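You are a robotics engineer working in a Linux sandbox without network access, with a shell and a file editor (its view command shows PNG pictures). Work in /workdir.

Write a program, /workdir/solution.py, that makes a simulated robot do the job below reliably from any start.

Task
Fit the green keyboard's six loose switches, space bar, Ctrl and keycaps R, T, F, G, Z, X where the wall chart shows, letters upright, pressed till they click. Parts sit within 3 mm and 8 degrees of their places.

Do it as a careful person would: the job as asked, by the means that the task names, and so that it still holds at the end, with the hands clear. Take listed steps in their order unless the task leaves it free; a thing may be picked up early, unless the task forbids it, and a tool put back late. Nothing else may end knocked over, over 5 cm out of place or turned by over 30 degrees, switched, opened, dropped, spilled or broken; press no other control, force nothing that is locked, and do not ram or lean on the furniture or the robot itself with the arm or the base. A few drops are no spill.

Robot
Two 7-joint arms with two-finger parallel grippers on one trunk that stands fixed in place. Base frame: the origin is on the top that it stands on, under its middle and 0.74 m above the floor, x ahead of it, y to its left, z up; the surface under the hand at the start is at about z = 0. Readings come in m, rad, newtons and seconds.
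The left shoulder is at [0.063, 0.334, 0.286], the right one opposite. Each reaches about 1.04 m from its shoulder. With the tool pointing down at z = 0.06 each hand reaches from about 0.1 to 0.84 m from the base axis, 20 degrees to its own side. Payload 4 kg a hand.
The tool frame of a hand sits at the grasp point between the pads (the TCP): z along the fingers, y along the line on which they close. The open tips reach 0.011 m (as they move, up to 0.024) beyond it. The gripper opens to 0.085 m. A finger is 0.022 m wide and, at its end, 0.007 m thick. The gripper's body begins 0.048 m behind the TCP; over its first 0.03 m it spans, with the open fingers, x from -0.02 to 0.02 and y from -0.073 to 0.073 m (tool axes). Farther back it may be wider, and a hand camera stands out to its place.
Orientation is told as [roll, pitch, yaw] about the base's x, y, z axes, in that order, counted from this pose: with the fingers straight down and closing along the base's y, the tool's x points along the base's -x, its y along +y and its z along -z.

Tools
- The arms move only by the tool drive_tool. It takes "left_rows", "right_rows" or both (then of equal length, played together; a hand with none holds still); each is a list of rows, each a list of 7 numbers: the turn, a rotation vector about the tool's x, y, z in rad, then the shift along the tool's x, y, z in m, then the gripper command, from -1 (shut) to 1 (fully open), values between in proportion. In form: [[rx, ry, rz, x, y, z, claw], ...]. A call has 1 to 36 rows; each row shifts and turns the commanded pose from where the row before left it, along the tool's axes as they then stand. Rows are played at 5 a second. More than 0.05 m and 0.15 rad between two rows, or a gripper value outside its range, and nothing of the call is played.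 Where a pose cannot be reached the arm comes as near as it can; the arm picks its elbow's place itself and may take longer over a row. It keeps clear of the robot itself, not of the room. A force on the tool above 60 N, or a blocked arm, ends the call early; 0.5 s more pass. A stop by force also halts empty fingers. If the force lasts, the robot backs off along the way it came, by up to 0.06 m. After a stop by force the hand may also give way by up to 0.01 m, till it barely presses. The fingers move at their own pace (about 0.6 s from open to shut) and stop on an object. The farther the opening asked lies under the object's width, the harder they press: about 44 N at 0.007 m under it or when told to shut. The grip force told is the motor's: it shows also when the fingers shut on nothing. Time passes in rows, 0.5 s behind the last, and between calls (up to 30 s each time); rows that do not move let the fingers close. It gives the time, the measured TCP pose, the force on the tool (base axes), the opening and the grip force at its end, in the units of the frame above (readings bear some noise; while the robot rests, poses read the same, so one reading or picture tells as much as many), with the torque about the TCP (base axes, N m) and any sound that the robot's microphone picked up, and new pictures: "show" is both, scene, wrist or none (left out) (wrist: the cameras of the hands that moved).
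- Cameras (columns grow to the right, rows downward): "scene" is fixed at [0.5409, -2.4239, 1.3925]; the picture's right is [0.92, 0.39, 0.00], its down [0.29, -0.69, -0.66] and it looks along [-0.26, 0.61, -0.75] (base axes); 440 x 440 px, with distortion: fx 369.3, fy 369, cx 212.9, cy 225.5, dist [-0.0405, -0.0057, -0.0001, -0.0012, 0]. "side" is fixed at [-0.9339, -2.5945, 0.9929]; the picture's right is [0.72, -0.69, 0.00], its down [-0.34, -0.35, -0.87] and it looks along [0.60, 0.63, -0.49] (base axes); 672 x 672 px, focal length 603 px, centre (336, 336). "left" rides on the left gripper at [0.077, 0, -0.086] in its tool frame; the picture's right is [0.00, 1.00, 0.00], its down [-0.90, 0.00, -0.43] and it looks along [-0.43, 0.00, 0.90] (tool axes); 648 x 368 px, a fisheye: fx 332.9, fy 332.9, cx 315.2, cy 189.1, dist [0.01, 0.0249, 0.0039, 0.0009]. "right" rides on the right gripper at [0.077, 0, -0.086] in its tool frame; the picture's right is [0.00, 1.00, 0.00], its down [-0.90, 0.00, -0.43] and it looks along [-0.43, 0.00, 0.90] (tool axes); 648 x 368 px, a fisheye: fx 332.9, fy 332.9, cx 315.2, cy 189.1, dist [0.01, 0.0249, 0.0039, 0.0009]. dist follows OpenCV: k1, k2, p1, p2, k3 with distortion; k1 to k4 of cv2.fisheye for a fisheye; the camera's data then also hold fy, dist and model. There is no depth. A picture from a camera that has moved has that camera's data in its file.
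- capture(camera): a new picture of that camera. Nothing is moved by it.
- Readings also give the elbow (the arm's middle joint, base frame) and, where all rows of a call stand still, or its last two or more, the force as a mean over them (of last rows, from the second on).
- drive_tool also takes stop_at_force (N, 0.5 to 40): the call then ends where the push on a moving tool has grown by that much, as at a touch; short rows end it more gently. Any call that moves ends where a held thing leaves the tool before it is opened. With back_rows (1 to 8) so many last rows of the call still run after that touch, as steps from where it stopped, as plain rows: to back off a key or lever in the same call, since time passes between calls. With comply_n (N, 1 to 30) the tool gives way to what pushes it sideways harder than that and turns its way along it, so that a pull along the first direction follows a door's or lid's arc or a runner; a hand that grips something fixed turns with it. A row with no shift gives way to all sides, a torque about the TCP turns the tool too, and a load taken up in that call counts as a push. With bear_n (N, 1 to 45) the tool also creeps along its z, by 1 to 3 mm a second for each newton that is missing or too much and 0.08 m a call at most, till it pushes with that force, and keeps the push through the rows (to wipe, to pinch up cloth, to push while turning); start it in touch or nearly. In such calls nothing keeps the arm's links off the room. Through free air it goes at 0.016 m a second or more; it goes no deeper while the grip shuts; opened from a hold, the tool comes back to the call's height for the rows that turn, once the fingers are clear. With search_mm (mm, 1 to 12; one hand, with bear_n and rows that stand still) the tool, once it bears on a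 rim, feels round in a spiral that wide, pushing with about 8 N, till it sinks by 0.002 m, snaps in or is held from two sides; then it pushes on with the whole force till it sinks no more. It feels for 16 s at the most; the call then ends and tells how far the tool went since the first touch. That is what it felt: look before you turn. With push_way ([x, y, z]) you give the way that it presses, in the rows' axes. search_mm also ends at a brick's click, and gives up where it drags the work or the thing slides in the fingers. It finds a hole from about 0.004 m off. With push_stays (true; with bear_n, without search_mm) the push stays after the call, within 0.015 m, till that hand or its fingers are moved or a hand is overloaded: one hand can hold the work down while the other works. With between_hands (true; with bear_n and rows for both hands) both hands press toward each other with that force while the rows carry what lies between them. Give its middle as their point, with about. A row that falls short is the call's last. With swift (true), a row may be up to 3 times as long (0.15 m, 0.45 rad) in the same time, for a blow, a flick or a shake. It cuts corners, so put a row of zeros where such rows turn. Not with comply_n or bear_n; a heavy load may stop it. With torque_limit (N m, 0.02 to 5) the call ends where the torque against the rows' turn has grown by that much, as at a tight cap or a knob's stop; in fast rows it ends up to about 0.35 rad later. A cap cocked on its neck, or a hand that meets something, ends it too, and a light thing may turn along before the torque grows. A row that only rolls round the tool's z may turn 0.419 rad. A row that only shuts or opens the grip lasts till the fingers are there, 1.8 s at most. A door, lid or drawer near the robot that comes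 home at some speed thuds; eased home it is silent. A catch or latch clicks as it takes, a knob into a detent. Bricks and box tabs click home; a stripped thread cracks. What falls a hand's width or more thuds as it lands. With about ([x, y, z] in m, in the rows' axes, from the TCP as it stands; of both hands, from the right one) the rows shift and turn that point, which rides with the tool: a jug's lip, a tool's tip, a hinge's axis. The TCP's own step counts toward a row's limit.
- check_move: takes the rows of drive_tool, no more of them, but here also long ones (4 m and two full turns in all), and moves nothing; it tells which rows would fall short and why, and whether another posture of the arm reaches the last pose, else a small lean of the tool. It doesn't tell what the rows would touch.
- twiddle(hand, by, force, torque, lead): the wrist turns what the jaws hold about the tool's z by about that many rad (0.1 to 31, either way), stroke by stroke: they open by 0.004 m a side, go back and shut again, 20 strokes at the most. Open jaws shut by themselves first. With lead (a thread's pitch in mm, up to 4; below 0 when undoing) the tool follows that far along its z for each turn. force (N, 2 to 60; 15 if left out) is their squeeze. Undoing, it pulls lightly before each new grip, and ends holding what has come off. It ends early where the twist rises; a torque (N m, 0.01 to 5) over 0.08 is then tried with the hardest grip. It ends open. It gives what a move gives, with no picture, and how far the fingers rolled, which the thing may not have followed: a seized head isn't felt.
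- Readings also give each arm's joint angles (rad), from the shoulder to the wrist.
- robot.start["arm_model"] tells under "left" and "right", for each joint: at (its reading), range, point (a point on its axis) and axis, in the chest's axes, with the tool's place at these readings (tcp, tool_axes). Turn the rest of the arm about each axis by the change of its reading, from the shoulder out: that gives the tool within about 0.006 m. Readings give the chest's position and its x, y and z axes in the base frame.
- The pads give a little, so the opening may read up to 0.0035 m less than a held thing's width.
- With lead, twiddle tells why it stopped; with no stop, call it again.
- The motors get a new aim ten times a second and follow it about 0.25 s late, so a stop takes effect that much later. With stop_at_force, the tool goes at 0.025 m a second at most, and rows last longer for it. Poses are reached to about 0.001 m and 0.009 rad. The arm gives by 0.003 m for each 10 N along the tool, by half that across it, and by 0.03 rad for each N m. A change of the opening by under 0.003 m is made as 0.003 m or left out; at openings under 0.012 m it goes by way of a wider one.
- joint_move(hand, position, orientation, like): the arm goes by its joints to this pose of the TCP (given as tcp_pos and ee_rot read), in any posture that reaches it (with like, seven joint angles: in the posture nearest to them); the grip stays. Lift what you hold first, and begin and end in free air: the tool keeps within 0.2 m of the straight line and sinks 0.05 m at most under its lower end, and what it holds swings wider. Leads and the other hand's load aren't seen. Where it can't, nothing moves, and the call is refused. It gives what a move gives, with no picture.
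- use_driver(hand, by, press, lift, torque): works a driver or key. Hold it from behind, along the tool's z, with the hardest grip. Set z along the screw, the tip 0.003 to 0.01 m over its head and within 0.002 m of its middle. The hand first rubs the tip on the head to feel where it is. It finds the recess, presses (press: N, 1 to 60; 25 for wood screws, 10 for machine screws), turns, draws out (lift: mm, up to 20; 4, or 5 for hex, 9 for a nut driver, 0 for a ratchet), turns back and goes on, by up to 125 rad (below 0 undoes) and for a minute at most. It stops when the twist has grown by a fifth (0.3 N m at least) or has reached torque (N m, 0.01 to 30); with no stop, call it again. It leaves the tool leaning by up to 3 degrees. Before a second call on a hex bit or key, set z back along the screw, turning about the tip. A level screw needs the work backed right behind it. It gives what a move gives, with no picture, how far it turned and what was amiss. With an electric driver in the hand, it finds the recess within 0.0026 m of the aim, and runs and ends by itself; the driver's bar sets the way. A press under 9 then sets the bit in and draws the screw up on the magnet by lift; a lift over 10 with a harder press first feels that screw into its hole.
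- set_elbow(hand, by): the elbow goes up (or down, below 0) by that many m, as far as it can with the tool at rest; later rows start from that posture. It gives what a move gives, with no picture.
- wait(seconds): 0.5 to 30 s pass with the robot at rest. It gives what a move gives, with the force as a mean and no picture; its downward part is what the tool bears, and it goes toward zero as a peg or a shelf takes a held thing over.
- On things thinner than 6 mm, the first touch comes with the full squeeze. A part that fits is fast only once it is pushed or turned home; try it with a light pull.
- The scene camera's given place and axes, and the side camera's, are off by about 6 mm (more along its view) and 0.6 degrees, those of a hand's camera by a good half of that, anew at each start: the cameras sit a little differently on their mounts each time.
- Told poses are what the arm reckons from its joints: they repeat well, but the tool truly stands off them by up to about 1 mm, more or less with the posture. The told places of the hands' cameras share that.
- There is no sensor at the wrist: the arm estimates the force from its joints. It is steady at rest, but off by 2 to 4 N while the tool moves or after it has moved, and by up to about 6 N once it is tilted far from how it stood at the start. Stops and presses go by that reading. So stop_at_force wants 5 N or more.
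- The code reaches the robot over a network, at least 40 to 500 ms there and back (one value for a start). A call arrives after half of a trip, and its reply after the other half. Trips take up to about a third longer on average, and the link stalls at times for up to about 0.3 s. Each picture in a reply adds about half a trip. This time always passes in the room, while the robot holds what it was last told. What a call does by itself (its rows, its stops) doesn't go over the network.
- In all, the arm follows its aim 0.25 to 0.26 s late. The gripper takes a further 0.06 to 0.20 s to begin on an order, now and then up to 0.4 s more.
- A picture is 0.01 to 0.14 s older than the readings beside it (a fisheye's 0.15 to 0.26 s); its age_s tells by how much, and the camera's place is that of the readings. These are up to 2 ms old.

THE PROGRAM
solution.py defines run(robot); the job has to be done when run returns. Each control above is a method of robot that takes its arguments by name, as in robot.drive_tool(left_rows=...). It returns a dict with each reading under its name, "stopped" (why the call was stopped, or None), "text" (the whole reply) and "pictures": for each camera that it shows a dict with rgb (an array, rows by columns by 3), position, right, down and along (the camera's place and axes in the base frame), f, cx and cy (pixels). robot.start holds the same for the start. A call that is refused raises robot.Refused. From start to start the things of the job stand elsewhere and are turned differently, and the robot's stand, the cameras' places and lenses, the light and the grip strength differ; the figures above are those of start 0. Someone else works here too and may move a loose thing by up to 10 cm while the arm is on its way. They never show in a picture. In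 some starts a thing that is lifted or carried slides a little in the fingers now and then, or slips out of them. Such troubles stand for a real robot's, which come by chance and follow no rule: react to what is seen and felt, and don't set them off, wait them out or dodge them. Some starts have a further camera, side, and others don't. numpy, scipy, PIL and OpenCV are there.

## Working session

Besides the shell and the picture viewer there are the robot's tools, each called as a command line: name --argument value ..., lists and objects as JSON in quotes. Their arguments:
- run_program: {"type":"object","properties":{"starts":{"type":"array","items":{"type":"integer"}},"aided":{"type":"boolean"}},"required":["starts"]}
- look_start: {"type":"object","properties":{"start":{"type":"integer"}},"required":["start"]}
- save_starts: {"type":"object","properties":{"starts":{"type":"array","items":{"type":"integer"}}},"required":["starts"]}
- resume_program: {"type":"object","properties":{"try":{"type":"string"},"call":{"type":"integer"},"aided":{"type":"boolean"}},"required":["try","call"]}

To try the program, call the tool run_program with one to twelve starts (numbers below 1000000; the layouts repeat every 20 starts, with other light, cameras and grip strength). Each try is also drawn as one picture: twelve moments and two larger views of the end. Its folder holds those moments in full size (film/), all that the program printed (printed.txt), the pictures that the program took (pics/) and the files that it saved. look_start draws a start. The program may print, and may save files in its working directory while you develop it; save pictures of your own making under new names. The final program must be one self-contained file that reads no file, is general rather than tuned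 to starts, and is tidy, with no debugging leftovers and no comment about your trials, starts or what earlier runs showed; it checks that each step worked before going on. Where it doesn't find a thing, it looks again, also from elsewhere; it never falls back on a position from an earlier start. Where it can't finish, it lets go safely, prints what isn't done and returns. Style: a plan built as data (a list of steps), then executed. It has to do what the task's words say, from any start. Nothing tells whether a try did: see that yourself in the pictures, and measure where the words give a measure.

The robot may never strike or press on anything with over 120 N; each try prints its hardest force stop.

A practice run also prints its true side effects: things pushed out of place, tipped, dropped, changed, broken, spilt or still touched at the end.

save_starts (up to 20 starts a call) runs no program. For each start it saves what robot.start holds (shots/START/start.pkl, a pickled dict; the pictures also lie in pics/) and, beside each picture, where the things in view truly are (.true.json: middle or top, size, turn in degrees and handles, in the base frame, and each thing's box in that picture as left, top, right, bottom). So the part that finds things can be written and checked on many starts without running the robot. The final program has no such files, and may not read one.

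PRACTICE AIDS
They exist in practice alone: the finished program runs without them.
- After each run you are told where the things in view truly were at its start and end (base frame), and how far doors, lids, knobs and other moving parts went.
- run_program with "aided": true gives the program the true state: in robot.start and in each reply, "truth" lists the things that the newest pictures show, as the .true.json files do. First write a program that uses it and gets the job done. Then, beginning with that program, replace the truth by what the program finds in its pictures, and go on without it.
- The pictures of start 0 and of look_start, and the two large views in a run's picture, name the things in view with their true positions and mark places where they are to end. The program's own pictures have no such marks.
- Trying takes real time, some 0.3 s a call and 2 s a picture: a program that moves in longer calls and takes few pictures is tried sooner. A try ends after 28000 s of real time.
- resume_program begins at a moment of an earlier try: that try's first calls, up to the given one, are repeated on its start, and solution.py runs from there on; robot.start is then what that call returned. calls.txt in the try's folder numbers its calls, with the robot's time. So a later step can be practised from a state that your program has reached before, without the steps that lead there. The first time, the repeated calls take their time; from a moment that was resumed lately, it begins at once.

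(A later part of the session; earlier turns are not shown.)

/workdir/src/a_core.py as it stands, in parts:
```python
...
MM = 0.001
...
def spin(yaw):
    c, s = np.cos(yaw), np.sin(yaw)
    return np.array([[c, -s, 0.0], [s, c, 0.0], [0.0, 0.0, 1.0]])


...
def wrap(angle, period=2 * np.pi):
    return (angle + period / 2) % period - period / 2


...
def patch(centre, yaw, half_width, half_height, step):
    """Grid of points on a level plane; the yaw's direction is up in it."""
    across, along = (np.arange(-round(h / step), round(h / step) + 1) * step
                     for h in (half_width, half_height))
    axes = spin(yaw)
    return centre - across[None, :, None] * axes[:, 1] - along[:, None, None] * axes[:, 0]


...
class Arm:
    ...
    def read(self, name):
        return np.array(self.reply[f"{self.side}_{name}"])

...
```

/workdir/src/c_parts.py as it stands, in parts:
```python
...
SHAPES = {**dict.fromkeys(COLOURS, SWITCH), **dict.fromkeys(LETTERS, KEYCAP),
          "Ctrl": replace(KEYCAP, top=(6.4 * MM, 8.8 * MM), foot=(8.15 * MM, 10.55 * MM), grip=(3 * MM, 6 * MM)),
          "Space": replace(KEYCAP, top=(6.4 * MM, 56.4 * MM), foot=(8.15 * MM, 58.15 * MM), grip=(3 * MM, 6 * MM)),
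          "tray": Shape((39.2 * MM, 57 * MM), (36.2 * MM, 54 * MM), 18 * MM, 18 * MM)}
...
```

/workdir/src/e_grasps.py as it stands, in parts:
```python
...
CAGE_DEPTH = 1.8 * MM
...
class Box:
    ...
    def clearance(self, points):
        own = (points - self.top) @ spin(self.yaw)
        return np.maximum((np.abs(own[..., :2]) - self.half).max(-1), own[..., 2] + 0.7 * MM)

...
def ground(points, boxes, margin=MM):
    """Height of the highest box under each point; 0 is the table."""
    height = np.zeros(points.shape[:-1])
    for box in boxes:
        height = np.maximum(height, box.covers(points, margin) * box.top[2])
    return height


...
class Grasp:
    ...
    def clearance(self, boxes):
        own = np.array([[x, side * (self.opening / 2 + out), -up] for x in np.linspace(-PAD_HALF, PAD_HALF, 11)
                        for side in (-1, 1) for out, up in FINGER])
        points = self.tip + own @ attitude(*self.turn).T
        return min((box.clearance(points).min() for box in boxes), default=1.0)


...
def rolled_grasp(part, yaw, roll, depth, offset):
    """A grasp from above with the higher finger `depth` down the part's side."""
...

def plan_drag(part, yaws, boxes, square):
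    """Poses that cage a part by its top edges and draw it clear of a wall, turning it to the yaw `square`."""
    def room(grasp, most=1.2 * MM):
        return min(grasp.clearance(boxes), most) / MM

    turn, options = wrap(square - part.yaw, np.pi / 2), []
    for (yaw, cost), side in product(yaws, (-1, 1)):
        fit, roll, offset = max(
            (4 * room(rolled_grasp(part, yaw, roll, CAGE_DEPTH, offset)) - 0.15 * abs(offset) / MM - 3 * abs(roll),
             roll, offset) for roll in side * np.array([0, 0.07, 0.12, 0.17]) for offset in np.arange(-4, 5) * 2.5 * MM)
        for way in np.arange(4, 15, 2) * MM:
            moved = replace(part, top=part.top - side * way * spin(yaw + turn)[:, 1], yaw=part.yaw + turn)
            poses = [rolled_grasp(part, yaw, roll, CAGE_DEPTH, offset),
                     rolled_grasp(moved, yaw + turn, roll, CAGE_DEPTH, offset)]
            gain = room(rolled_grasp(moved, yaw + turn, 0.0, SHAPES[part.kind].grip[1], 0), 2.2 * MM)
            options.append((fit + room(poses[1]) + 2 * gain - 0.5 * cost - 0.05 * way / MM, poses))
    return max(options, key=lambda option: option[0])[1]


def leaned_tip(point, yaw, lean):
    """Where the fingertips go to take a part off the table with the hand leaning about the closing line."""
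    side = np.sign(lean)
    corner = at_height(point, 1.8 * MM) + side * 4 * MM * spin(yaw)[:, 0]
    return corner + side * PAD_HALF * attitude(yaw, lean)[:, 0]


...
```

```bash
cd /workdir && sed -n 400,800p src/f_job.py; cat src/g_plan.py
```

```text
        arm.settle(tip + 6 * MM * UP, tolerance=0.6 * MM)
        if not arm.lower_to(tip):
            raise Trouble("the fingers do not get astride the tray's wall")
        self.tray_leeway -= abs(way)
        for thing in [part for part in self.loose if self.tray_at(part.top) is tray] + [tray]:
            thing.top = thing.top + way * outward
        note(' tray', mm(tip), mm(way * outward), round(yaw, 2))  # dbg
        arm.move(tip + (way + np.sign(way) * 3.5 * MM) * outward, step=2 * MM, rest=0)
        arm.move(tip + way * outward, step=2 * MM, rest=0)
        arm.move(arm.aim + 12 * MM * UP, step=4 * MM, rest=0)

    def draw_nearer(self, tray):
        """Slide a tray until its parts are within reach; it may not go far."""
        wall = facing_wall(tray, SHOULDER)
        inside = [part.top for part in self.loose if self.tray_at(part.top) is tray]
        for way in np.arange(5 * MM, self.tray_leeway, MM):
            if all(stretch(top + way * wall / np.linalg.norm(wall)) < REACH[1] - 7 * MM for top in inside):
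                return self.slide_tray(tray, wall, way)
        raise Trouble("the tray is out of reach")

    def fetch(self, part):
        """Move a part from where the hand has to lean to reach it to where it can come straight down."""
        grasp = plan_fetch(part, 0.1 + 0.1 * (self.errand.tries % 4))
        lead = grasp.tip - at_height(part.top, 0)
        spot = self.bare_spot(part.kind, part.top, lambda spot: within_reach(spot + lead, grasp.turn))
        note(' fetch', mm(part.top), np.degrees(grasp.turn).round(), mm(spot))  # dbg
        self.take_over(part)
        self.grab(grasp)
        self.set_down(spot + lead, grasp.turn, grasp.tip[2] + (16 * MM if stretch(part.top) < 0.3 else SAFE_HEIGHT))
        self.note_part(replace(part, top=at_height(spot, part.top[2])))

    def stand_up(self, spot):
        """Roll a part on the bare table over one edge after another until it stands upright; gives the part."""
        kind = self.errand.kind
        forward = bearing(spot) - 1.25       # the yaw at which the wrist can lean farthest
        onward = forward - np.pi / 2         # where a roll leaves the side that lay below
        for _ in range(ROLLS):
            view = self.look_down_on(spot, lowest=0.09 if kind == "Space" else SAFE_HEIGHT)
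            middle, yaw, oblong, pale_side = lump_on_table(view, spot, self.tints)
            self.errand.place = top = view.on_level(middle, SHAPES[kind].height)
            note('  lump', mm(middle), round(yaw, 2), mm(oblong), round(pale_side, 2))  # dbg
            part = self.upright_part(view, Part(kind, top, yaw))
            if part:
                return part
            if kind == "Space":
                break
            if kind in COLOURS:
                heading = pale_side + wrap(yaw - pale_side, np.pi / 2)
            else:
                heading = onward + wrap(yaw - onward, np.pi if oblong > 3 * MM else np.pi / 2)
            yaw = onward + wrap(heading - onward, np.pi)
            leaned = np.array([forward, LEANS[1], 0])
            self.grab(Grasp(at_height(middle, 2 * MM), full_turn(yaw), top, 0, 32 * MM), 25 * MM)
            self.set_down(at_height(spot, 2 * MM), forward - np.pi * (np.cos(yaw - heading) < 0), 8 * MM)
            self.grab(Grasp(leaned_tip(spot, forward, LEANS[1]), leaned, top, 0, 28 * MM), 32 * MM)
            self.set_down(leaned_tip(spot, onward, LEANS[0]), [onward, LEANS[0], 0], 20 * MM)
        raise Trouble(f"the {kind} does not come to stand upright")

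    # ------------------------------------------------------------ getting a fallen part back

    def scan(self, middle):
        """Look at a place from several sides; gives what may be the errand's part there."""
        arm, keyboard = self.arm, self.keyboard
        views = [self.look_down_on(middle, lowest=SCAN_HEIGHT)]
        yaw = arm.turn[0]
        views += [arm.look(arm.rows(tip, yaw, 0.03)) for tip in arm.aim + SWEEP @ spin(yaw).T if within_reach(tip, yaw)]
        for tray in [tray for tray in self.trays if apart(tray.top, middle) < 0.12]:
            self.note_tray(min(views, key=lambda view: apart(view.tip - OVERHEAD, tray.top)), tray.top)
        for part in self.loose:
            shown = [view for view in views if view.shows(part.top) and apart(view.place, part.top) < 0.12]
            again = next(filter(None, (self.recognise(view, part, 8 * MM) for view in shown)), part)
            part.top, part.yaw = again.top, again.yaw
        boxes = keyboard_boxes(keyboard, middle, 0.16) + [box for tray in self.trays for box in tray_boxes(tray)]
        boxes += [box for part in self.loose for box in part_box(part)]
        SAVE_SCAN(self, middle, views, boxes)  # dbg
        return find_lumps(views, middle, self.errand.kind, boxes, self.tints)

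    def retrieve(self, extent):
        """Seek a part that has been touched or dropped in so many places, and stand it upright off the keyboard."""
        errand, lumps = self.errand, []
        lost_at = self.keyboard.centre if errand.place is None else errand.place

        def likelihood(lump):
            return lump.score / (1 + (apart(lump.top, lost_at) / 0.15) ** 2)

        places = [lost_at + [0.12 * row, 0.17 * column, 0] for row, column in product(range(2, -3, -1), range(-3, 4))]
        places = [place for place in sorted(places, key=lambda place: apart(place, lost_at))
                  if 0.12 < place[0] < 0.55 and place[1] > -0.36 and viewpoint(place, 0, SCAN_HEIGHT)][:extent]
        for place in places:
            for lump in self.scan(place):
                lump.score *= 0.65 ** sum(apart(lump.top, other) < 8 * MM for other in errand.groped)
                lumps += [lump] * (lump.score > 0.2)
            lumps.sort(key=likelihood)
            note(' lumps', mm(place, 0), [(mm(lump.top, 0).tolist(), round(lump.score, 2)) for lump in lumps[::-1][:4]], STRAYS(self))  # dbg
            while lumps and (likelihood(lumps[-1]) > 0.3 or place is places[-1]):
                lump = lumps.pop()
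                lumps = [other for other in lumps if apart(other.top, lump.top) > lump.half[1]]
                part = self.recover(lump)
                self.note_part(part)
                if part.kind == errand.kind:
                    return
                errand.place = lost_at

    def recover(self, lump):
        """See to it that a lump stands upright off the keyboard; gives the part that it is."""
        view = self.look_at(lump)
        boxes, _ = self.surroundings(view, lump.top)
        part = None
        if not self.keyboard.covers(lump.top, 5 * MM) and self.errand.tries % 4 < 3:
            floor = TRAY_FLOOR if self.tray_at(lump.top) else 0
            part = self.upright_part(view, replace(lump, top=at_height(lump.top, floor + SHAPES[lump.kind].height)))
        return part or self.salvage(lump, boxes)

    def salvage(self, lump, boxes):
        """Take a part from wherever it lies to the bare table and stand it up there; gives the part."""
        errand = self.errand
        errand.groped.append(lump.top)
        favoured = -1 + 1.2 * (errand.tries % 3 - 1)
        grasp, tray = plan_salvage(lump, boxes, favoured), self.tray_at(lump.top, 25 * MM)
        hemmed_in = grasp.tip[2] > 6 * MM and not self.tray_at(lump.top) and not self.keyboard.covers(lump.top)
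        if hemmed_in and tray and self.tray_leeway > 14 * MM:
            self.slide_tray(tray, facing_wall(tray, lump.top), -14 * MM)
            grasp = plan_salvage(lump, self.surroundings(self.look_at(lump), lump.top)[0], favoured)
        note(' salvage', mm(lump.top), round(lump.yaw, 2), mm(lump.half), mm(grasp.tip), T(self, lump.top))  # dbg
        if grasp.tip[2] > lump.top[2] - MM:
            raise Trouble("the fingers cannot get down the sides of the fallen part")
        spot = self.bare_spot(lump.kind, lump.top, lambda spot: apart(spot, SHOULDER) > 0.35)
        self.grab(grasp)
        self.set_down(at_height(spot, 2 * MM), bearing(spot) - 1.25)
        return self.stand_up(at_height(spot, 0))

    def free_hand(self):
        """After a trouble: put back what the jaws still hold, and raise them."""
        arm, grasp, errand = self.arm, self.taken_at, self.errand
        try:
            if grasp and arm.grips():
                self.set_down(grasp.tip, grasp.turn)
                errand.place = grasp.top
        finally:
            if self.taken_at:
                errand.place, self.taken_at = arm.tip, None
                errand.placed = errand.kind not in COLOURS and apart(arm.tip, self.keyboard.key(errand.key)) < 10 * MM
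            if arm.grips():
                arm.jaws(arm.opening + 4 * MM)
            arm.move(at_height(arm.aim, max(arm.aim[2], SAFE_HEIGHT)), step=0.01, rest=0)

    # ------------------------------------------------------------ fitting

    def sight_keyboard(self, key, offset, turn):
        """Go to a pose near a key, given in the keyboard's frame, and measure the keyboard from there."""
        arm, keyboard = self.arm, self.keyboard
        marks = keyboard.socket_edges if key in self.chart else keyboard.stem_offsets
        for second_look in (False, True):
            tip = keyboard.to_base(KEYS[key] + offset)
            view = arm.look(arm.travel(tip, keyboard.yaw + turn, tip[2]))
            score, centre, _ = keyboard.match([view], keyboard.centre, 0.11, [keyboard.yaw])
            before = keyboard.centre  # dbg
            unmoved = score > 0.1 and apart(centre, keyboard.centre) < 5 * MM
            if unmoved and (keyboard.refine(view, marks) or second_look):
                note('  kb', round(score, 2), mm(keyboard.centre - before)[:2])  # dbg
                return view
            note('  kb lost', round(score, 2), mm(centre - before))  # dbg
            view = arm.look(arm.travel(keyboard.to_base(np.array([0.03, 0, 0.18])), keyboard.yaw))
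            keyboard.refine(self.find_keyboard([view]), keyboard.socket_edges)
        raise Trouble("the keyboard cannot be measured")

    def measure_hold(self, view):
        """Where a view shows the part in the jaws, and how far it falls short of showing it well."""
        hold = self.hold
        if not self.arm.grips():
            raise Trouble(f"the {hold.kind} has left the jaws")
        part = Part(hold.kind, view.tip + view.tool_axes @ hold.top, view.yaw + hold.yaw)
        if hold.kind in COLOURS:
            part, enough = fit_outline(view, part, paleness, (3 * MM, MM, MM)), 0.93
        elif hold.kind == "Space":
            part, enough = fit_outline(view, part, greenness, (4 * MM, 1.5 * MM)), 0.5
        else:
            part = identify(view, part.top, [hold.kind], 4 * MM, part.yaw, 0.3)
            enough = 0.6 if hold.kind == "Ctrl" else 0.75
        top = view.tool_axes.T @ (part.top - view.tip)
        note('  hold', mm(hold.top), mm(top), round(part.score, 2), round(wrap(part.yaw - view.yaw - hold.yaw), 3))  # dbg
        return top, max(enough - part.score, 0) + (abs(top[1]) > 1.5 * MM)

    def update_hold(self, view):
        """Measure the part in the jaws, turning the hand to the light if it lies in shadow."""
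        arm, hold, yaw = self.arm, self.hold, self.arm.turn[0]
        sightings = [self.measure_hold(view)]
        for twist in (-0.8, 0.5):
            if sightings[-1][1] and wrist_allows(arm.tip, yaw + twist):
                sightings.append(self.measure_hold(arm.look(arm.rows(arm.aim, yaw + twist))))
        top, doubt = min(sightings, key=lambda sighting: sighting[1])
        if doubt > 0.12:
            top = hold.top * [1, 0, 1]
        if hold.kind == "Space":
            top[0] = 0
        elif hold.kind not in COLOURS:
            # A keycap that has slid down looks as if it had slid away from the slanted camera; meet it half way.
            top[0] -= np.clip(top[0] - hold.top[0] - MM, 0, MM)
        hold.top = top

    def carry_height(self, key):
        """Height over the plate of the fingertips when the held part just clears what is on its way."""
        keyboard, hold = self.keyboard, self.hold
        way = np.linspace(self.arm.tip, keyboard.key(key), 30)
        over_caps = hold.kind not in COLOURS or any(
            apart(point, keyboard.key(name)) < 0.04 for point in way for name in keyboard.caps)
        return (CAP_TOP if over_caps else STEM) + 4 * MM + SHAPES[hold.kind].height + hold.top[2]

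    def bring_over(self, key):
        """Carry the part to its key; gives the way from the fingertips to the part's top."""
        arm, keyboard, hold = self.arm, self.keyboard, self.hold
        period = np.pi if hold.kind == "Space" else 2 * np.pi
        turn = wrap(-hold.yaw + period / 2 - 0.5, period) - period / 2 + 0.5
        height = self.carry_height(key)
        camera_outside = key not in self.chart and spin(turn)[:, 0] @ KEYS[key] < -5 * MM
        self.update_hold(self.sight_keyboard(key, height * UP + camera_outside * spin(turn) @ OVERHEAD, turn))
        yaw = keyboard.yaw + turn
        lead = attitude(yaw) @ hold.top
        arm.move(keyboard.key(key, height) - at_height(lead, 0), yaw, step=0.02, rest=0)
        return lead

    def tap(self, point):
        """Lift the held switch and set it down lightly at a point, coming from one side; gives where it lands."""
        arm = self.arm
        arm.play(arm.rows(at_height(arm.aim, point[2] + 1.5 * MM)) + arm.rows(point + np.array([2, 2, 2]) * MM)
                 + arm.rows(point + 1.5 * MM * UP, step=1.5 * MM) + arm.rows(point - 1.8 * MM * UP, step=1.2 * MM))
        if not arm.grips():
            raise Trouble("the switch has left the jaws")
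        return arm.tip

    def insert_switch(self, key):
        """Tap the held switch on the plate, each time where the socket most likely is, until it sinks in."""
        arm, keyboard = self.arm, self.keyboard
        for _ in range(2):
            lead = self.bring_over(key)
            tip = keyboard.key(key, SWITCH.height) - lead
            arm.move(tip + 4 * MM * UP, step=0.015, rest=0)
            beside = tip + np.array([1.5, 1.5, 0]) * MM
            landed = self.tap(beside)
            slack, plate = at_height(beside - landed, 0), landed[2]
            # A switch that meets the plate early hangs lower in the jaws, so is farther from the slanted camera.
            tip = at_height(tip + 0.65 * (plate - tip[2]) * arm.axes[:, 0], plate)
            out = [f'dz {mm(plate - beside[2])} slack {mm(slack)[:2]}']  # dbg
            places = patch(np.zeros(3), 0, 2 * MM, 2 * MM, 0.1 * MM)
            likely = 1 / (1 + (np.linalg.norm(places, axis=-1) / (0.6 * MM)) ** 2) ** 2
            for _ in range(TAPS):
                target = tip + places.reshape(-1, 3)[cv2.blur(likely, (5, 5)).argmax()]
                landed = self.tap(at_height(target + slack, plate))
                out.append(' '.join(map(str, mm(target - tip)[:2])) + '>' + ' '.join(map(str, mm(landed - tip))))  # dbg
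                if landed[2] < plate - 0.75 * MM:
                    note('  sunk', len(out) - 1, '|'.join(out))  # dbg
                    return self.let_go()
                plate = max(plate, landed[2])
                slack = np.clip(slack + 0.5 * at_height(target - landed, 0), -2.5 * MM, 2.5 * MM)
                likely[np.all(np.abs(tip + places - landed)[..., :2] < 0.25 * MM, -1)] *= 0.15
            note('  not sunk', '|'.join(out))  # dbg
        raise Trouble(f"the switch does not sink into the socket of {key}")

    def set_keycap(self, key):
        """Let the held keycap down onto its stem, the fingers staying above the keycaps around it."""
        arm, keyboard = self.arm, self.keyboard
        lead = self.bring_over(key)
        tip = keyboard.key(key, CAP_TOP + MM) - lead
        if key in LETTERS:
            tip[2] = keyboard.centre[2] + CAP_TOP + 0.7 * MM
        tip, _ = MISPLACE(self, tip, arm.turn[0])  # dbg
        arm.settle(tip + 2 * MM * UP)
        arm.move(tip, step=MM)
        note('  set', mm(arm.tip - tip), arm.read("contact_force")[2])  # dbg
        if not arm.grips():
            raise Trouble("the keycap has left the jaws")
        self.let_go()

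    def misfit(self, view, kind, key):
        """How a view shows a part to be off its key: shift and turn; None if it does not show it there."""
        keyboard = self.keyboard
        place = Part(kind, keyboard.key(key, HOUSING + MM if kind in COLOURS else CAP_TOP), keyboard.yaw)
        part = self.recognise(view, place, 4 * MM)
        note('  on key', part and (part.kind, round(part.score, 2), mm(keyboard.to_own(part.top) - KEYS[key])[:2].tolist(), float(round(np.degrees(part.yaw - place.yaw), 1))))  # dbg
        return part and (part.top - place.top, wrap(part.yaw - place.yaw))

    def inspect(self, kind, key):
        self.arm.set_jaws(0)
        return self.misfit(self.sight_keyboard(key, at_height(OVERHEAD, SAFE_HEIGHT - PLATE), 0), kind, key)

    def seat(self, kind, key):
        """Whether a part that was let go sits on its key; a keycap that sits askew is nudged into place."""
        misfit, leeway = self.inspect(kind, key), 0.6 if self.errand.presses else 1.0
        for _ in range(3):
            if kind in COLOURS or not misfit or is_within(misfit, 1.3 * MM * leeway, 6 * leeway):
                break
            if not MAY_NUDGE(self): break  # dbg
            self.nudge(kind, key, *misfit)
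            misfit = self.inspect(kind, key)
        return is_within(misfit, 2.6 * MM, 7)

    def poise(self, kind, key, shift=0 * UP, twist=0.0):
        """Bring the shut fingers over a part on its key, clear of the neighbours; gives their place and yaw."""
        arm, keyboard = self.arm, self.keyboard
        above = (STEM if kind in COLOURS else CAP_TOP) + 4 * MM
        tip = keyboard.to_base(KEYS[key] + [*np.multiply(PRESS_ASIDE.get(key, (0, 0)), MM), above])
        yaw = keyboard.yaw - np.pi / 2 * (kind in COLOURS or key in ("Space", "Ctrl", "X"))
        arm.set_jaws(0)
        arm.play(arm.travel(tip + shift + 5 * MM * UP, yaw + twist), 0)
        arm.settle(tip + shift)
        return tip, yaw

    def nudge(self, kind, key, shift, twist):
        """Slide a keycap on its stem, which is pushed only part of the way down."""
        tip, yaw = self.poise(kind, key, shift, 0.7 * twist)
        light = self.keyboard.centre[2] + CAP_TOP - 0.7 * MM
        self.arm.lower_to(at_height(tip + shift, light))
        self.arm.settle(at_height(tip, light), yaw)
        note('  nudge', mm(self.arm.tip - at_height(tip, light)), self.arm.read("contact_force"))  # dbg
        self.arm.move(tip, step=2 * MM, rest=0)

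    def press(self, kind, key):
        """Press ever harder until the part snaps in."""
        arm = self.arm
        tip, _ = self.poise(kind, key)
        seated = self.keyboard.centre[2] + (HOUSING if kind in COLOURS else CAP_TOP - 3 * MM)
        arm.heard = ""
        out = []  # dbg
        for overtravel in np.array([2, 5, 7, 9, 11, 13]) * MM:
            arm.move(at_height(tip, seated - overtravel), step=2 * MM)
            out.append((float(mm(arm.tip[2] - self.keyboard.centre[2])), float(arm.read("contact_force")[2])))  # dbg
            if "snap" in arm.heard:
                break
        note('  press', arm.heard, out)  # dbg
        arm.move(tip, step=4 * MM, rest=0)
        if "snap" not in arm.heard:
            self.errand.presses += 1
            raise Trouble(f"{key} did not click home")

    def fit(self, errand):
        """One try at fitting a part; it goes on from where the try before has left the part."""
        self.errand, kind, key = errand, errand.kind, errand.key
        note('==', kind, key, errand.tries, self.arm.reply['time'])  # dbg
        try:
            self.arm.keep_elbow_up()
            worth_pressing = errand.placed and (errand.presses < 3 or errand.tries % 2)
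            if not (worth_pressing and self.seat(kind, key)):
                if errand.place is not None:
                    self.retrieve(3)
                self.pick_up()
                DROP(self)  # dbg
                (self.insert_switch if kind in COLOURS else self.set_keycap)(key)
                errand.placed, errand.place, errand.presses = True, self.keyboard.key(key), 0
                if not self.seat(kind, key):
                    raise Trouble("it does not sit on its key")
            self.press(kind, key)
        finally:
            errand.tries += 1
        (self.keyboard.sockets.discard if kind in COLOURS else self.keyboard.caps.add)(key)

    def check(self, errand):
        if not is_within(self.inspect(errand.kind, errand.key), 3 * MM, 8):
            raise Trouble("it is not seen in its place")

    def withdraw(self):
        self.arm.play(self.arm.travel(np.array([0.33, -0.12, 0.2]), -0.3))


def is_within(misfit, distance, degrees):
    return bool(misfit) and np.linalg.norm(misfit[0]) < distance and abs(misfit[1]) < np.radians(degrees)


# ---------------------------------------------------------------- the plan

PATIENCE = 5000                              # seconds, after which no step is tried a second time


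@dataclass(eq=False)
class Step:
    name: str
    action: Callable
    arguments: tuple = ()
    tries: int = 3


def attempt(job, step):
    """Try a step until it works or its tries are used up; tells whether it worked."""
    for _ in range(step.tries):
        try:
            step.action(job, *step.arguments)
            return True
        except (Trouble, ValueError, cv2.error) as trouble:
            note('TROUBLE', trouble, mm(job.arm.tip), '' if isinstance(trouble, Trouble) else __import__('traceback').format_exc())  # dbg
            print(f"{step.name}: {str(trouble).split(';')[0]}")
            with suppress(Trouble):
                job.free_hand()
            if isinstance(trouble, Missing) or job.arm.reply["time"] > PATIENCE:
                break
    return False


def execute(job, plan):
    """Take the steps in turn; gives those left undone."""
    return [step for step in plan if not attempt(job, step)]


def run(robot):
    job = Job(robot)
    preparation = [Step("park the left hand", Job.park_left_hand),
                   Step("read the wall chart", Job.read_chart),
                   Step("study the table", Job.study_table, tries=4)]
    undone = execute(job, preparation)
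    if job.chart and preparation[-1] not in undone:
        errands = [Errand(colour, key) for key, colour in job.chart.items()]
        errands += [Errand(key, key) for key in ("Space", "Ctrl", *LETTERS)]
        errands = SELECT(errands)  # dbg
        fitting = [Step(f"fit the {errand}", Job.fit, (errand,), tries=6) for errand in errands]
        undone = execute(job, fitting)
        undone = execute(job, undone)        # with the other parts out of the way
        checks = [Step(f"check the {errand}", Job.check, (errand,), tries=2)
                  for errand, step in zip(errands, fitting) if step not in undone]
        checks = CHECKS(checks)  # dbg
        undone += execute(job, checks)
    else:
        undone.append(Step("fit the parts", Job.fit))
    undone += execute(job, [Step("move the hand clear", Job.withdraw)])
    print("Not done: " + "; ".join(step.name for step in undone) if undone else "All parts are fitted.")
```

```bash
cd /workdir && cat t6.py; cat src/exlib.py src/ex.py src/ex_drop.py; cat src/e_strays.py
```

```text
exec(open('/workdir/dev.py').read())
import time
V,kb=cal('025_start100'); job=Job.__new__(Job); job.keyboard=kb; job.tints=table_tints(V[1:5]); job.trays=[]; job.loose=[]
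job.note_parts(V[1:5])
for n,kind,key in ((76,'R','R'),):
    pass
for run in ('025_start100','025_start103','025_start107'):
    V,kb=cal(run); job.keyboard=kb; job.tints=table_tints(V[1:5]); job.trays=[]; job.note_parts(V[1:5]); allp=list(job.loose)
    for part in allp:
        if part.kind in('Space','Ctrl'): continue
        v=min((v for v in V[1:5] if v.shows(part.top)),key=lambda v:apart(v.place,part.top))
        if not job.tray_at(part.top): job.note_tray(v,part.top)
    for part in allp:
        if part.kind in('Space','Ctrl'): continue
        job.errand=Errand(part.kind,part.kind if part.kind in LETTERS else '0'); tr=job.tray_at(part.top)
        boxes=[b for o in allp if o is not part and apart(o.top,part.top)<0.06 for b in part_box(o)]+tray_boxes(tr)
        part=replace(part,top=at_height(part.top,TRAY_FLOOR+SHAPES[part.kind].height))
        if part.kind in COLOURS: part.yaw=tr.yaw+wrap(part.yaw-tr.yaw,np.pi/2)
        t=time.time(); g=plan_grasp(part,job.grasp_yaws(part),boxes); s=f"{part.kind} {mm((part.top-tr.top)@spin(tr.yaw),0)[:2]} {np.degrees(part.yaw-tr.yaw):.0f} direct q{np.degrees(g.turn[0]-part.yaw):.0f} c{mm(g.clearance(boxes))} {mm((g.tip-part.top)@spin(g.turn[0]),0)}"
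        if g.clearance(boxes)<ENOUGH_ROOM:
            a,b=plan_drag(part,job.grasp_yaws(part),boxes,tr.yaw); s+=f" DRAG {np.degrees(a.turn-[part.yaw,0,0]).round()} off {mm((a.tip-part.top)@spin(a.turn[0]),0)} c{mm([a.clearance(boxes),b.clearance(boxes)])} way {mm(b.top-a.top,0)} {time.time()-t:.1f}s"
        print(s)
def mm(x,d=1): return np.round(np.array(x)*1e3,d)
LOG=[]
def note(*a):
    LOG.append(f'#{PICS[0]} '+' '.join(map(str,a))); open('log.txt','w').write('\n'.join(LOG)+'\n')
PICS=[-1]
_look=Arm.look
def _counted(self,rows=()):
    v=_look(self,rows); PICS[0]+=1; return v
Arm.look=_counted
TRACE=[]
def trace(arm):
    if arm.side!='right': return
    odd=[l[:200] for l in arm.reply['text'].splitlines() if not l.startswith(('right joints','head','left','right_','chest','time','heard','picture'))]
    TRACE.append(f"{arm.reply['time']} #{PICS[0]} tip {mm(arm.tip)} turn {np.round(arm.turn,2)} el {np.round(arm.read('elbow'),2)} q {np.round(arm.read('joint angles'),2)} w {mm(arm.opening)} {odd or ''}")
    if len(TRACE)%10==0 or odd: open('trace.txt','w').write('\n'.join(TRACE)+'\n')
def T(job,near,r=0.035):
    return [(t['name'][:5],mm(t['centre'],0).tolist(),t.get('yaw'),t.get('tilt')) for t in job.arm.reply.get('truth',[]) if t.get('tilt') is not None and apart(t['centre'],near)<r]

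def SELECT(e): return e
def CHECKS(c): return c
def DROP(job): pass
def MISPLACE(job,tip,yaw): return tip,yaw
def MAY_NUDGE(job): return True
import pickle
SCANS=[]
def STRAYS(job):
    return [(t['name'][:5],mm(t['centre'],0).tolist(),t.get('tilt')) for t in job.arm.reply.get('truth',[]) if t.get('tilt') is not None and ('key switch' in t['name'] or ' keycap' in t['name'] or 'space' in t['name'])
            and all(apart(t['centre'],p.top)>0.006 for p in job.loose) and not any(apart(t['centre'],job.keyboard.key(n))<0.004 and t['centre'][2]<0.0295 for n in set(KEYS)-job.keyboard.sockets)]
def SAVE_SCAN(job,middle,views,boxes):
    SCANS.append(dict(kind=job.errand.kind,middle=middle,pics=list(range(PICS[0]-len(views)+1,PICS[0]+1)),boxes=[(b.top,b.yaw,b.half) for b in boxes],tints=job.tints,truth=STRAYS(job)))
    pickle.dump(SCANS,open('scans.pkl','wb'))
PATIENCE=2000
PATIENCE=2000
RNG=[None]; FIRST=[True]
def rng(job):
    if RNG[0] is None: RNG[0]=np.random.default_rng(int(abs(job.arm.mount_error[0])*1e9))
    return RNG[0]
_exec=execute
def execute(job,plan):
    if plan and plan[0].action is Job.fit:
        if not FIRST[0]: return plan
        FIRST[0]=False
        r=rng(job); sw=[plan[i] for i in sorted(r.choice(6,3,replace=False))]; le=[plan[8]]+[plan[9+i] for i in sorted(r.choice(5,3,replace=False))]
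        green=plan[6+r.integers(2)]; out=[]
        for s in [le[0],sw[0],le[1],green,sw[1],le[2],sw[2],le[3]]:
            s.arguments[0].drop=True
            if job.arm.reply['time']<1500:
                s.tries=5; u=_exec(job,[s]); out+=u; note('RESULT',s.name,'FAILED' if u else 'ok',s.arguments[0].tries)
        return out
    return _exec(job,plan)
def CHECKS(c): return []
def DROP(job):
    e=job.errand; arm=job.arm
    if getattr(e,'drop',False):
        e.drop=False; r=rng(job); f=min(1,r.uniform(0.05,1.3))
        tip=job.keyboard.key(e.key,job.carry_height(e.key)); turn=job.keyboard.yaw+wrap(-job.hold.yaw+np.pi-0.5)-np.pi+0.5
        if e.kind=='Space': turn=arm.turn[0]+wrap(turn-arm.turn[0],np.pi)
        if f==1: tip=tip+np.array([*r.uniform(-0.008,0.008,2),0])
        rows=arm.travel(at_height(arm.aim+(tip-arm.aim)*f,tip[2]),arm.turn[0]+(turn-arm.turn[0])*f,tip[2])
        arm.set_jaws(arm.opening+6*MM)
        for row in rows[-1:]: row[6]=arm.claw
        try: arm.play(rows,2)
        finally: note('DROPPED',round(f,2),mm(arm.tip))
        raise Trouble('dropped')


# ---------------------------------------------------------------- fallen parts

@dataclass
class Lump(Part):
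    """Something that may be a part lying anyhow, with the half sizes of its outline."""
    half: tuple = ()


def relief(views, middle, half_width, half_height):
    """Points on the edges that several views show around a place, each at the height at which they agree on it."""
    levels, coarse = np.arange(-3, 52, 1.5) * MM, patch(at_height(middle, 15 * MM), 0, half_width, half_height, 4.8 * MM)
    shades = [np.dstack([np.log(view.rgb.sum(-1) + 20), 1.3 * blueness(cv2.GaussianBlur(view.rgb, (0, 0), 1) + 4)])
              for view in views]
    inner = [cv2.erode(view.free, np.ones((9, 9), np.uint8)) for view in views]

    def enlarge(grid):
        return cv2.resize(np.float32(grid), None, fx=8, fy=8)[4:-4, 4:-4]

    def dot(a, b):
        return cv2.GaussianBlur(np.einsum("ijk,ijk->ij", a, b), (0, 0), 2)

    def slopes(k, points):
        pixels = enlarge(views[k].project(points))
        shade = cv2.GaussianBlur(cv2.remap(shades[k], pixels, None, cv2.INTER_LINEAR), (0, 0), 1)
        return (np.dstack([cv2.Sobel(shade, -1, x, 1 - x, scale=1 / 8) for x in (0, 1)]),
                cv2.remap(inner[k], pixels, None, cv2.INTER_NEAREST))

    cloud = []
    for k, view in enumerate(views):
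        own, seen = slopes(k, coarse)
        beside = [j for j, other in enumerate(views) if j != k and apart(other.place, view.place) < 0.085]
        energy, agreement = dot(own, own) + 3e-4, np.zeros((len(levels), *seen.shape), np.float32)
        for z, total in zip(levels, agreement):
            others = [slopes(j, view.on_level(coarse, z)) for j in beside]
            total += sum(2 * shown * dot(own, other) / (energy + dot(other, other)) for other, shown in others)
            total /= np.maximum(sum(shown for _, shown in others), 2)
        slope = np.linalg.norm(own, axis=-1)
        edge = (seen > 0) & (slope > 0.02) & (slope > 0.85 * ndimage.maximum_filter(slope, 5))
        agreement = agreement[:, edge]
        best, level = agreement.max(0), levels[agreement.argmax(0)]
        rival = np.where(np.abs(levels[:, None] - level) > 7 * MM, agreement, 0).max(0)
        cloud.append(view.on_level(enlarge(coarse)[edge], level[:, None])[(best > 0.64) & (best > rival + 0.06)])
    return np.concatenate(cloud)


def stray_marks(views, points, cloud, boxes, tints):
    """Those cells of a level grid that hold something besides the boxes.

    On the table it is told by its colour, elsewhere by a cloud of points above the boxes.
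    """
    shown = np.array([view.shows(points) for view in views])
    colours = np.array([cv2.GaussianBlur(view.sample(points), (0, 0), 1) for view in views])
    odd = np.maximum(blueness(colours) - tints[0], greenness(colours) - tints[1]) > 0.22
    odd = np.all(odd | ~shown, 0) & (shown.sum(0) >= 2) & (ground(points, boxes, 2 * MM) == 0)
    cells = np.rint((points[0, 0] - cloud[ground(cloud, boxes, 0) > 0])[:, :2] / MM)
    raised = np.histogram2d(*cells.T, [np.arange(size + 1) for size in odd.shape])[0] >= 2
    return (cv2.morphologyEx(np.uint8(odd), cv2.MORPH_OPEN, np.ones((5, 5), np.uint8))
            | cv2.dilate(np.uint8(raised), np.ones((3, 3), np.uint8)))


def is_green(views, lump, tints):
    rgb, seen = mosaic(views, patch(lump.top, lump.yaw, lump.half[1], 3 * MM, MM))
    return seen.any() and np.median(greenness(rgb[seen])) > tints[1] + 0.3


def find_lumps(views, middle, kind, boxes, tints):
    """What several views show around a place that may be a fallen part of a kind."""
    points = patch(at_height(middle, 7 * MM), 0, 0.11, 0.085, MM)
    cloud = relief(views, middle, 0.11, 0.085)
    cloud = cloud[cloud[:, 2] > ground(cloud, boxes, 3.5 * MM) + 4 * MM]
    marks = stray_marks(views, points, cloud, boxes, tints)
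    size = np.array(SHAPES[kind].foot if kind == "Space" else KEYCAP.foot) + 0.5 * MM
    grid = patch(0 * UP, 0, size[1] + 2 * MM, size[1] + 2 * MM, MM)
    yaws = np.radians(np.arange(0, 180, 4) if kind == "Space" else [0])
    windows = [np.float32(Box(0 * UP, yaw, size).covers(grid, 0)) for yaw in yaws]
    filled = np.array([cv2.filter2D(np.float32(marks), -1, window / window.sum(), borderType=cv2.BORDER_CONSTANT)
                       for window in windows])
    score = cv2.GaussianBlur(filled.max(0), (0, 0), 1.5)
    peaks = (score == ndimage.maximum_filter(score, 15)) & Box(middle, 0, (0.07, 0.095)).covers(points)
    if kind != "Space":                      # what goes on into the next window is something longer
        score = score - 0.8 * cv2.dilate(score, np.uint8(np.abs(np.hypot(*np.mgrid[-20:21, -20:21]) - 19) < 0.7))
    lumps = []
    for row, column in np.argwhere(peaks & (score > 0.15)):
        window = Box(points[row, column], yaws[filled[:, row, column].argmax()], size)
        blob = cv2.morphologyEx(marks * window.covers(points, 4 * MM), cv2.MORPH_CLOSE, np.ones((15, 15), np.uint8))
        place, yaw, width, length = max(outlines(blob, points), key=lambda rectangle: rectangle[2] * rectangle[3])
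        heights = cloud[window.covers(cloud, 2 * MM), 2]
        z = np.percentile(heights, 80) if len(heights) > 30 else ground(window.top, boxes) + KEYCAP.height
        half = np.clip(np.array([width, length]) / 2 - MM, 6 * MM, size + 2 * MM)
        lumps.append(Lump(kind, at_height(place, z), yaw, float(score[row, column]), half))
    return [lump for lump in lumps if kind != "Space" or lump.half[1] > 35 * MM and is_green(views, lump, tints)]
```

```bash
cd /workdir && python - <<'E'
import re
s=open('src/e_grasps.py').read()
old=s[s.index("def plan_drag"):s.index("def leaned_tip")]
new='''def plan_drag(part, yaws, boxes, square):
    """Poses that cage a part by its top edges and draw it clear of a wall, turning it to the yaw `square`."""
    def room(grasp, most=1.2 * MM):
        return min(grasp.clearance(boxes), most) / MM

    shape, turn, options = SHAPES[part.kind], wrap(square - part.yaw, np.pi / 2), []
    for (yaw, cost), side in product(yaws, (-1, 1)):
        fit, roll, offset = max(
            (4 * room(rolled_grasp(part, yaw, roll, CAGE_DEPTH, offset)) - 0.15 * abs(offset) / MM - 3 * abs(roll),
             roll, offset) for roll in side * np.array([0, 0.07, 0.12, 0.17]) for offset in np.arange(-4, 5) * 2.5 * MM)
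        for way in np.arange(4, 15, 2) * MM:
            moved = replace(part, top=part.top - side * way * spin(yaw + turn)[:, 1], yaw=part.yaw + turn)
            outline = patch(moved.top, moved.yaw, *shape.foot[::-1], MM)
            if ground(outline, boxes, -MM).max() > part.top[2] - shape.height + 3 * MM:
                break
            poses = [rolled_grasp(part, yaw, roll, CAGE_DEPTH, offset),
                     rolled_grasp(moved, yaw + turn, roll, CAGE_DEPTH, offset)]
            gain = room(rolled_grasp(moved, yaw + turn, 0.0, shape.grip[1], 0), 2.2 * MM)
            options.append((fit + room(poses[1]) + 2 * gain - 0.5 * cost - 0.05 * way / MM, poses))
    return max(options, key=lambda option: option[0], default=(0, None))[1]


'''
s=s.replace(old,new)
open('src/e_grasps.py','w').write(s)
E
python t6.py; sed -n 1,60p src/c_parts.py
```

```text
loose Ctrl red red red F T brown red brown X R Z Space G
loose Ctrl red red red F T brown red brown X R Z Space G
red [-18.  -4.] -15 direct q0 c1.8 [ 0.  0. -3.]
red [-17.  30.] -38 direct q0 c1.5 [ 5.  0. -3.]
red [-17. -36.] -6 direct q0 c0.9 [ 0.  0. -3.]
F [-18. -32.] 18 direct q0 c-0.9 [ 0.  0. -3.] DRAG [ 0.  0. -4.] off [ 3. -0. -2.] c[1.3 2.1] way [0. 4. 0.] 0.2s
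T [-18.  -0.] -3 direct q0 c2.1 [ 0.  0. -4.]
brown [14. -2.] 8 direct q0 c4.6 [ 0.  0. -3.]
red [16. 28.] 12 direct q0 c2.8 [ 0.  0. -3.]
brown [ 14. -37.] 6 direct q-90 c0.9 [ 0.  0. -3.]
X [ 17. -35.] 10 direct q-0 c-0.9 [ 0.  0. -3.] DRAG [-90.   0.   4.] off [-8.  0. -2.] c[1.3 1.3] way [-6.  0.  0.] 0.2s
R [-18.  35.] 22 direct q-0 c-0.9 [-2.  0. -3.] DRAG [-90.   0.  -4.] off [ 8. -0. -2.] c[1.3 2.1] way [ 6. -0.  0.] 0.2s
Z [19.  1.] 18 direct q-0 c2.2 [-3.  0. -4.]
G [17. 35.] 10 direct q0 c-0.9 [ 0.  0. -3.] DRAG [0. 0. 4.] off [-10.   0.  -2.] c[1.3 2.2] way [-0. -6.  0.] 0.2s
loose Space red red red Ctrl F T brown brown red R X Z G
red [-18.  -3.] -11 direct q-0 c3.1 [ 0.  0. -3.]
red [-18.  32.] -35 direct q-0 c1.0 [ 5. -0. -3.]
red [-17. -35.] -0 direct q-0 c0.9 [ 0.  0. -3.]
F [-20. -32.] 18 direct q0 c-0.9 [ 0.  0. -3.] DRAG [ 0.  0. -4.] off [ 3. -0. -2.] c[1.3 1.8] way [-0.  4.  0.] 0.2s
T [-20.  -0.] -7 direct q0 c2.1 [ 0.  0. -4.]
brown [14.  1.] 11 direct q-0 c4.6 [ 0.  0. -3.]
brown [ 15. -36.] 9 direct q-0 c0.9 [ 0.  0. -3.]
red [15. 31.] 15 direct q-0 c0.9 [ 0.  0. -3.]
R [-19.  35.] 22 direct q-0 c-1.4 [ 0.  0. -3.] DRAG [-90.   0.  -0.] off [10.  0. -2.] c[0.5 0.5] way [6. 0. 0.] 0.2s
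X [ 15. -36.] 9 direct q-0 c-0.9 [ 0.  0. -3.] DRAG [-90.   0.   4.] off [ 0.  0. -2.] c[1.3 2.3] way [-4. -0.  0.] 0.2s
Z [17.  1.] 15 direct q-0 c2.1 [ 0.  0. -4.]
G [16. 35.] -10 direct q-0 c-0.9 [ 0.  0. -3.] DRAG [-90.   0.   4.] off [-0.  0. -2.] c[1.3 2. ] way [-4. -0.  0.] 0.2s
loose Space F Ctrl red red T red R X red brown brown Z G
F [-20. -32.] 18 direct q0 c-0.9 [ 0.  0. -3.] DRAG [ 0.  0. -4.] off [ 3. -0. -2.] c[1.2 2. ] way [0. 4. 0.] 0.2s
red [-18.  32.] -35 direct q-0 c0.9 [ 2. -0. -3.]
red [-18.  -3.] -12 direct q0 c2.8 [ 0.  0. -3.]
T [-20.  -0.] -5 direct q0 c2.1 [ 0.  0. -4.]
red [-17. -35.] -2 direct q-0 c0.9 [ 0.  0. -3.]
R [-19.  35.] 22 direct q-0 c-1.5 [ 0.  0. -3.] DRAG [-90.   0.  -0.] off [10.  0. -2.] c[0.5 0.6] way [ 8. -0.  0.] 0.2s
X [ 15. -36.] 11 direct q-0 c-0.9 [ 0.  0. -3.] DRAG [-90.   0.   4.] off [-0.  0. -2.] c[1.3 2.3] way [-4.  0.  0.] 0.2s
red [15. 31.] 12 direct q-0 c0.9 [ 0.  0. -3.]
brown [14.  1.] 10 direct q0 c4.6 [ 0.  0. -3.]
brown [ 15. -35.] 8 direct q-0 c0.9 [ 0.  0. -3.]
Z [17.  1.] 16 direct q-0 c2.1 [ 0.  0. -4.]
G [15. 35.] -6 direct q0 c-0.9 [ 0.  0. -3.] DRAG [-90.   0.   4.] off [ 0.  0. -2.] c[1.3 2.1] way [-4.  0.  0.] 0.2s


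# ---------------------------------------------------------------- loose parts

def arc(x, y, rx, ry, start, end):
    angles = np.radians(np.linspace(start, end, 16))
    return list(zip(x + rx * np.cos(angles), y + ry * np.sin(angles)))


# Strokes of the legends in mm from the middle of a keycap's top: to the right, upward.
LEGENDS = {
    "R": [[(-2.3, -2.1), (-2.3, 4.1), *arc(0.6, 2.55, 1.6, 1.55, 90, -90), (-2.3, 1.0)],
          [(0.3, 1.0), (2.3, -2.1)]],
    "T": [[(-2.9, 4.4), (2.7, 4.4)], [(-0.1, 4.4), (-0.1, -2.3)]],
    "F": [[(-2.0, -2.2), (-2.0, 4.3), (2.3, 4.3)], [(-2.0, 0.9), (2.1, 0.9)]],
    "G": [[*arc(-0.4, 1.1, 2.55, 2.75, 40, 310), (1.9, -0.7), (1.9, 0.75), (0.1, 0.75)]],
    "Z": [[(-2.6, 4.3), (2.1, 4.3), (-2.7, -2.0), (2.3, -2.0)]],
    "X": [[(-2.3, 4.4), (2.3, -2.0)], [(2.1, 4.4), (-2.5, -2.0)]],
    "Ctrl": [arc(-3.5, 0.1, 1.9, 2.2, 40, 320), [(0.0, 2.0), (0.0, -2.1), (0.9, -2.1)],
             [(-0.7, 1.0), (0.9, 1.0)], [(2.2, -2.2), (2.2, 1.0), (3.6, 1.0)], [(5.0, 2.7), (5.0, -2.2)]],
}
LETTERS = "RTFGZX"
COLOURS = ("red", "brown")
SWITCH_COUNT = 6
TRAY_FLOOR = 4 * MM
LETTER_SCORE = 0.82


@dataclass(frozen=True)
class Shape:
    """A part's body: half sizes (away from the typist, along the row) at its top and its foot."""
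    top: tuple
    foot: tuple
    depth: float                             # from top to foot
    height: float                            # from top to what it stands on
    grip: tuple = ()                         # least and most that the fingers reach down its side


SWITCH = Shape((HOUSING_HALF, HOUSING_HALF), (HOUSING_HALF, HOUSING_HALF), 4.2 * MM, 10.8 * MM, (2.6 * MM, 2.9 * MM))
KEYCAP = Shape((6.4 * MM, 6.4 * MM), (8.15 * MM, 8.15 * MM), 9.6 * MM, 9.6 * MM, (3.2 * MM, 4.2 * MM))
SHAPES = {**dict.fromkeys(COLOURS, SWITCH), **dict.fromkeys(LETTERS, KEYCAP),
          "Ctrl": replace(KEYCAP, top=(6.4 * MM, 8.8 * MM), foot=(8.15 * MM, 10.55 * MM), grip=(3 * MM, 6 * MM)),
          "Space": replace(KEYCAP, top=(6.4 * MM, 56.4 * MM), foot=(8.15 * MM, 58.15 * MM), grip=(3 * MM, 6 * MM)),
          "tray": Shape((39.2 * MM, 57 * MM), (36.2 * MM, 54 * MM), 18 * MM, 18 * MM)}


@dataclass
class Part:
    """A part as seen: the middle of its top, and the way that its legend's top points."""
    kind: str
    top: np.ndarray
    yaw: float
    score: float = 1.0


def is_sure(part):
    return part.score >= {"Ctrl": 0.66, "Space": 0.5, "red": 0.5, "brown": 0.5}.get(part.kind, LETTER_SCORE)


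def blueness(rgb):
```

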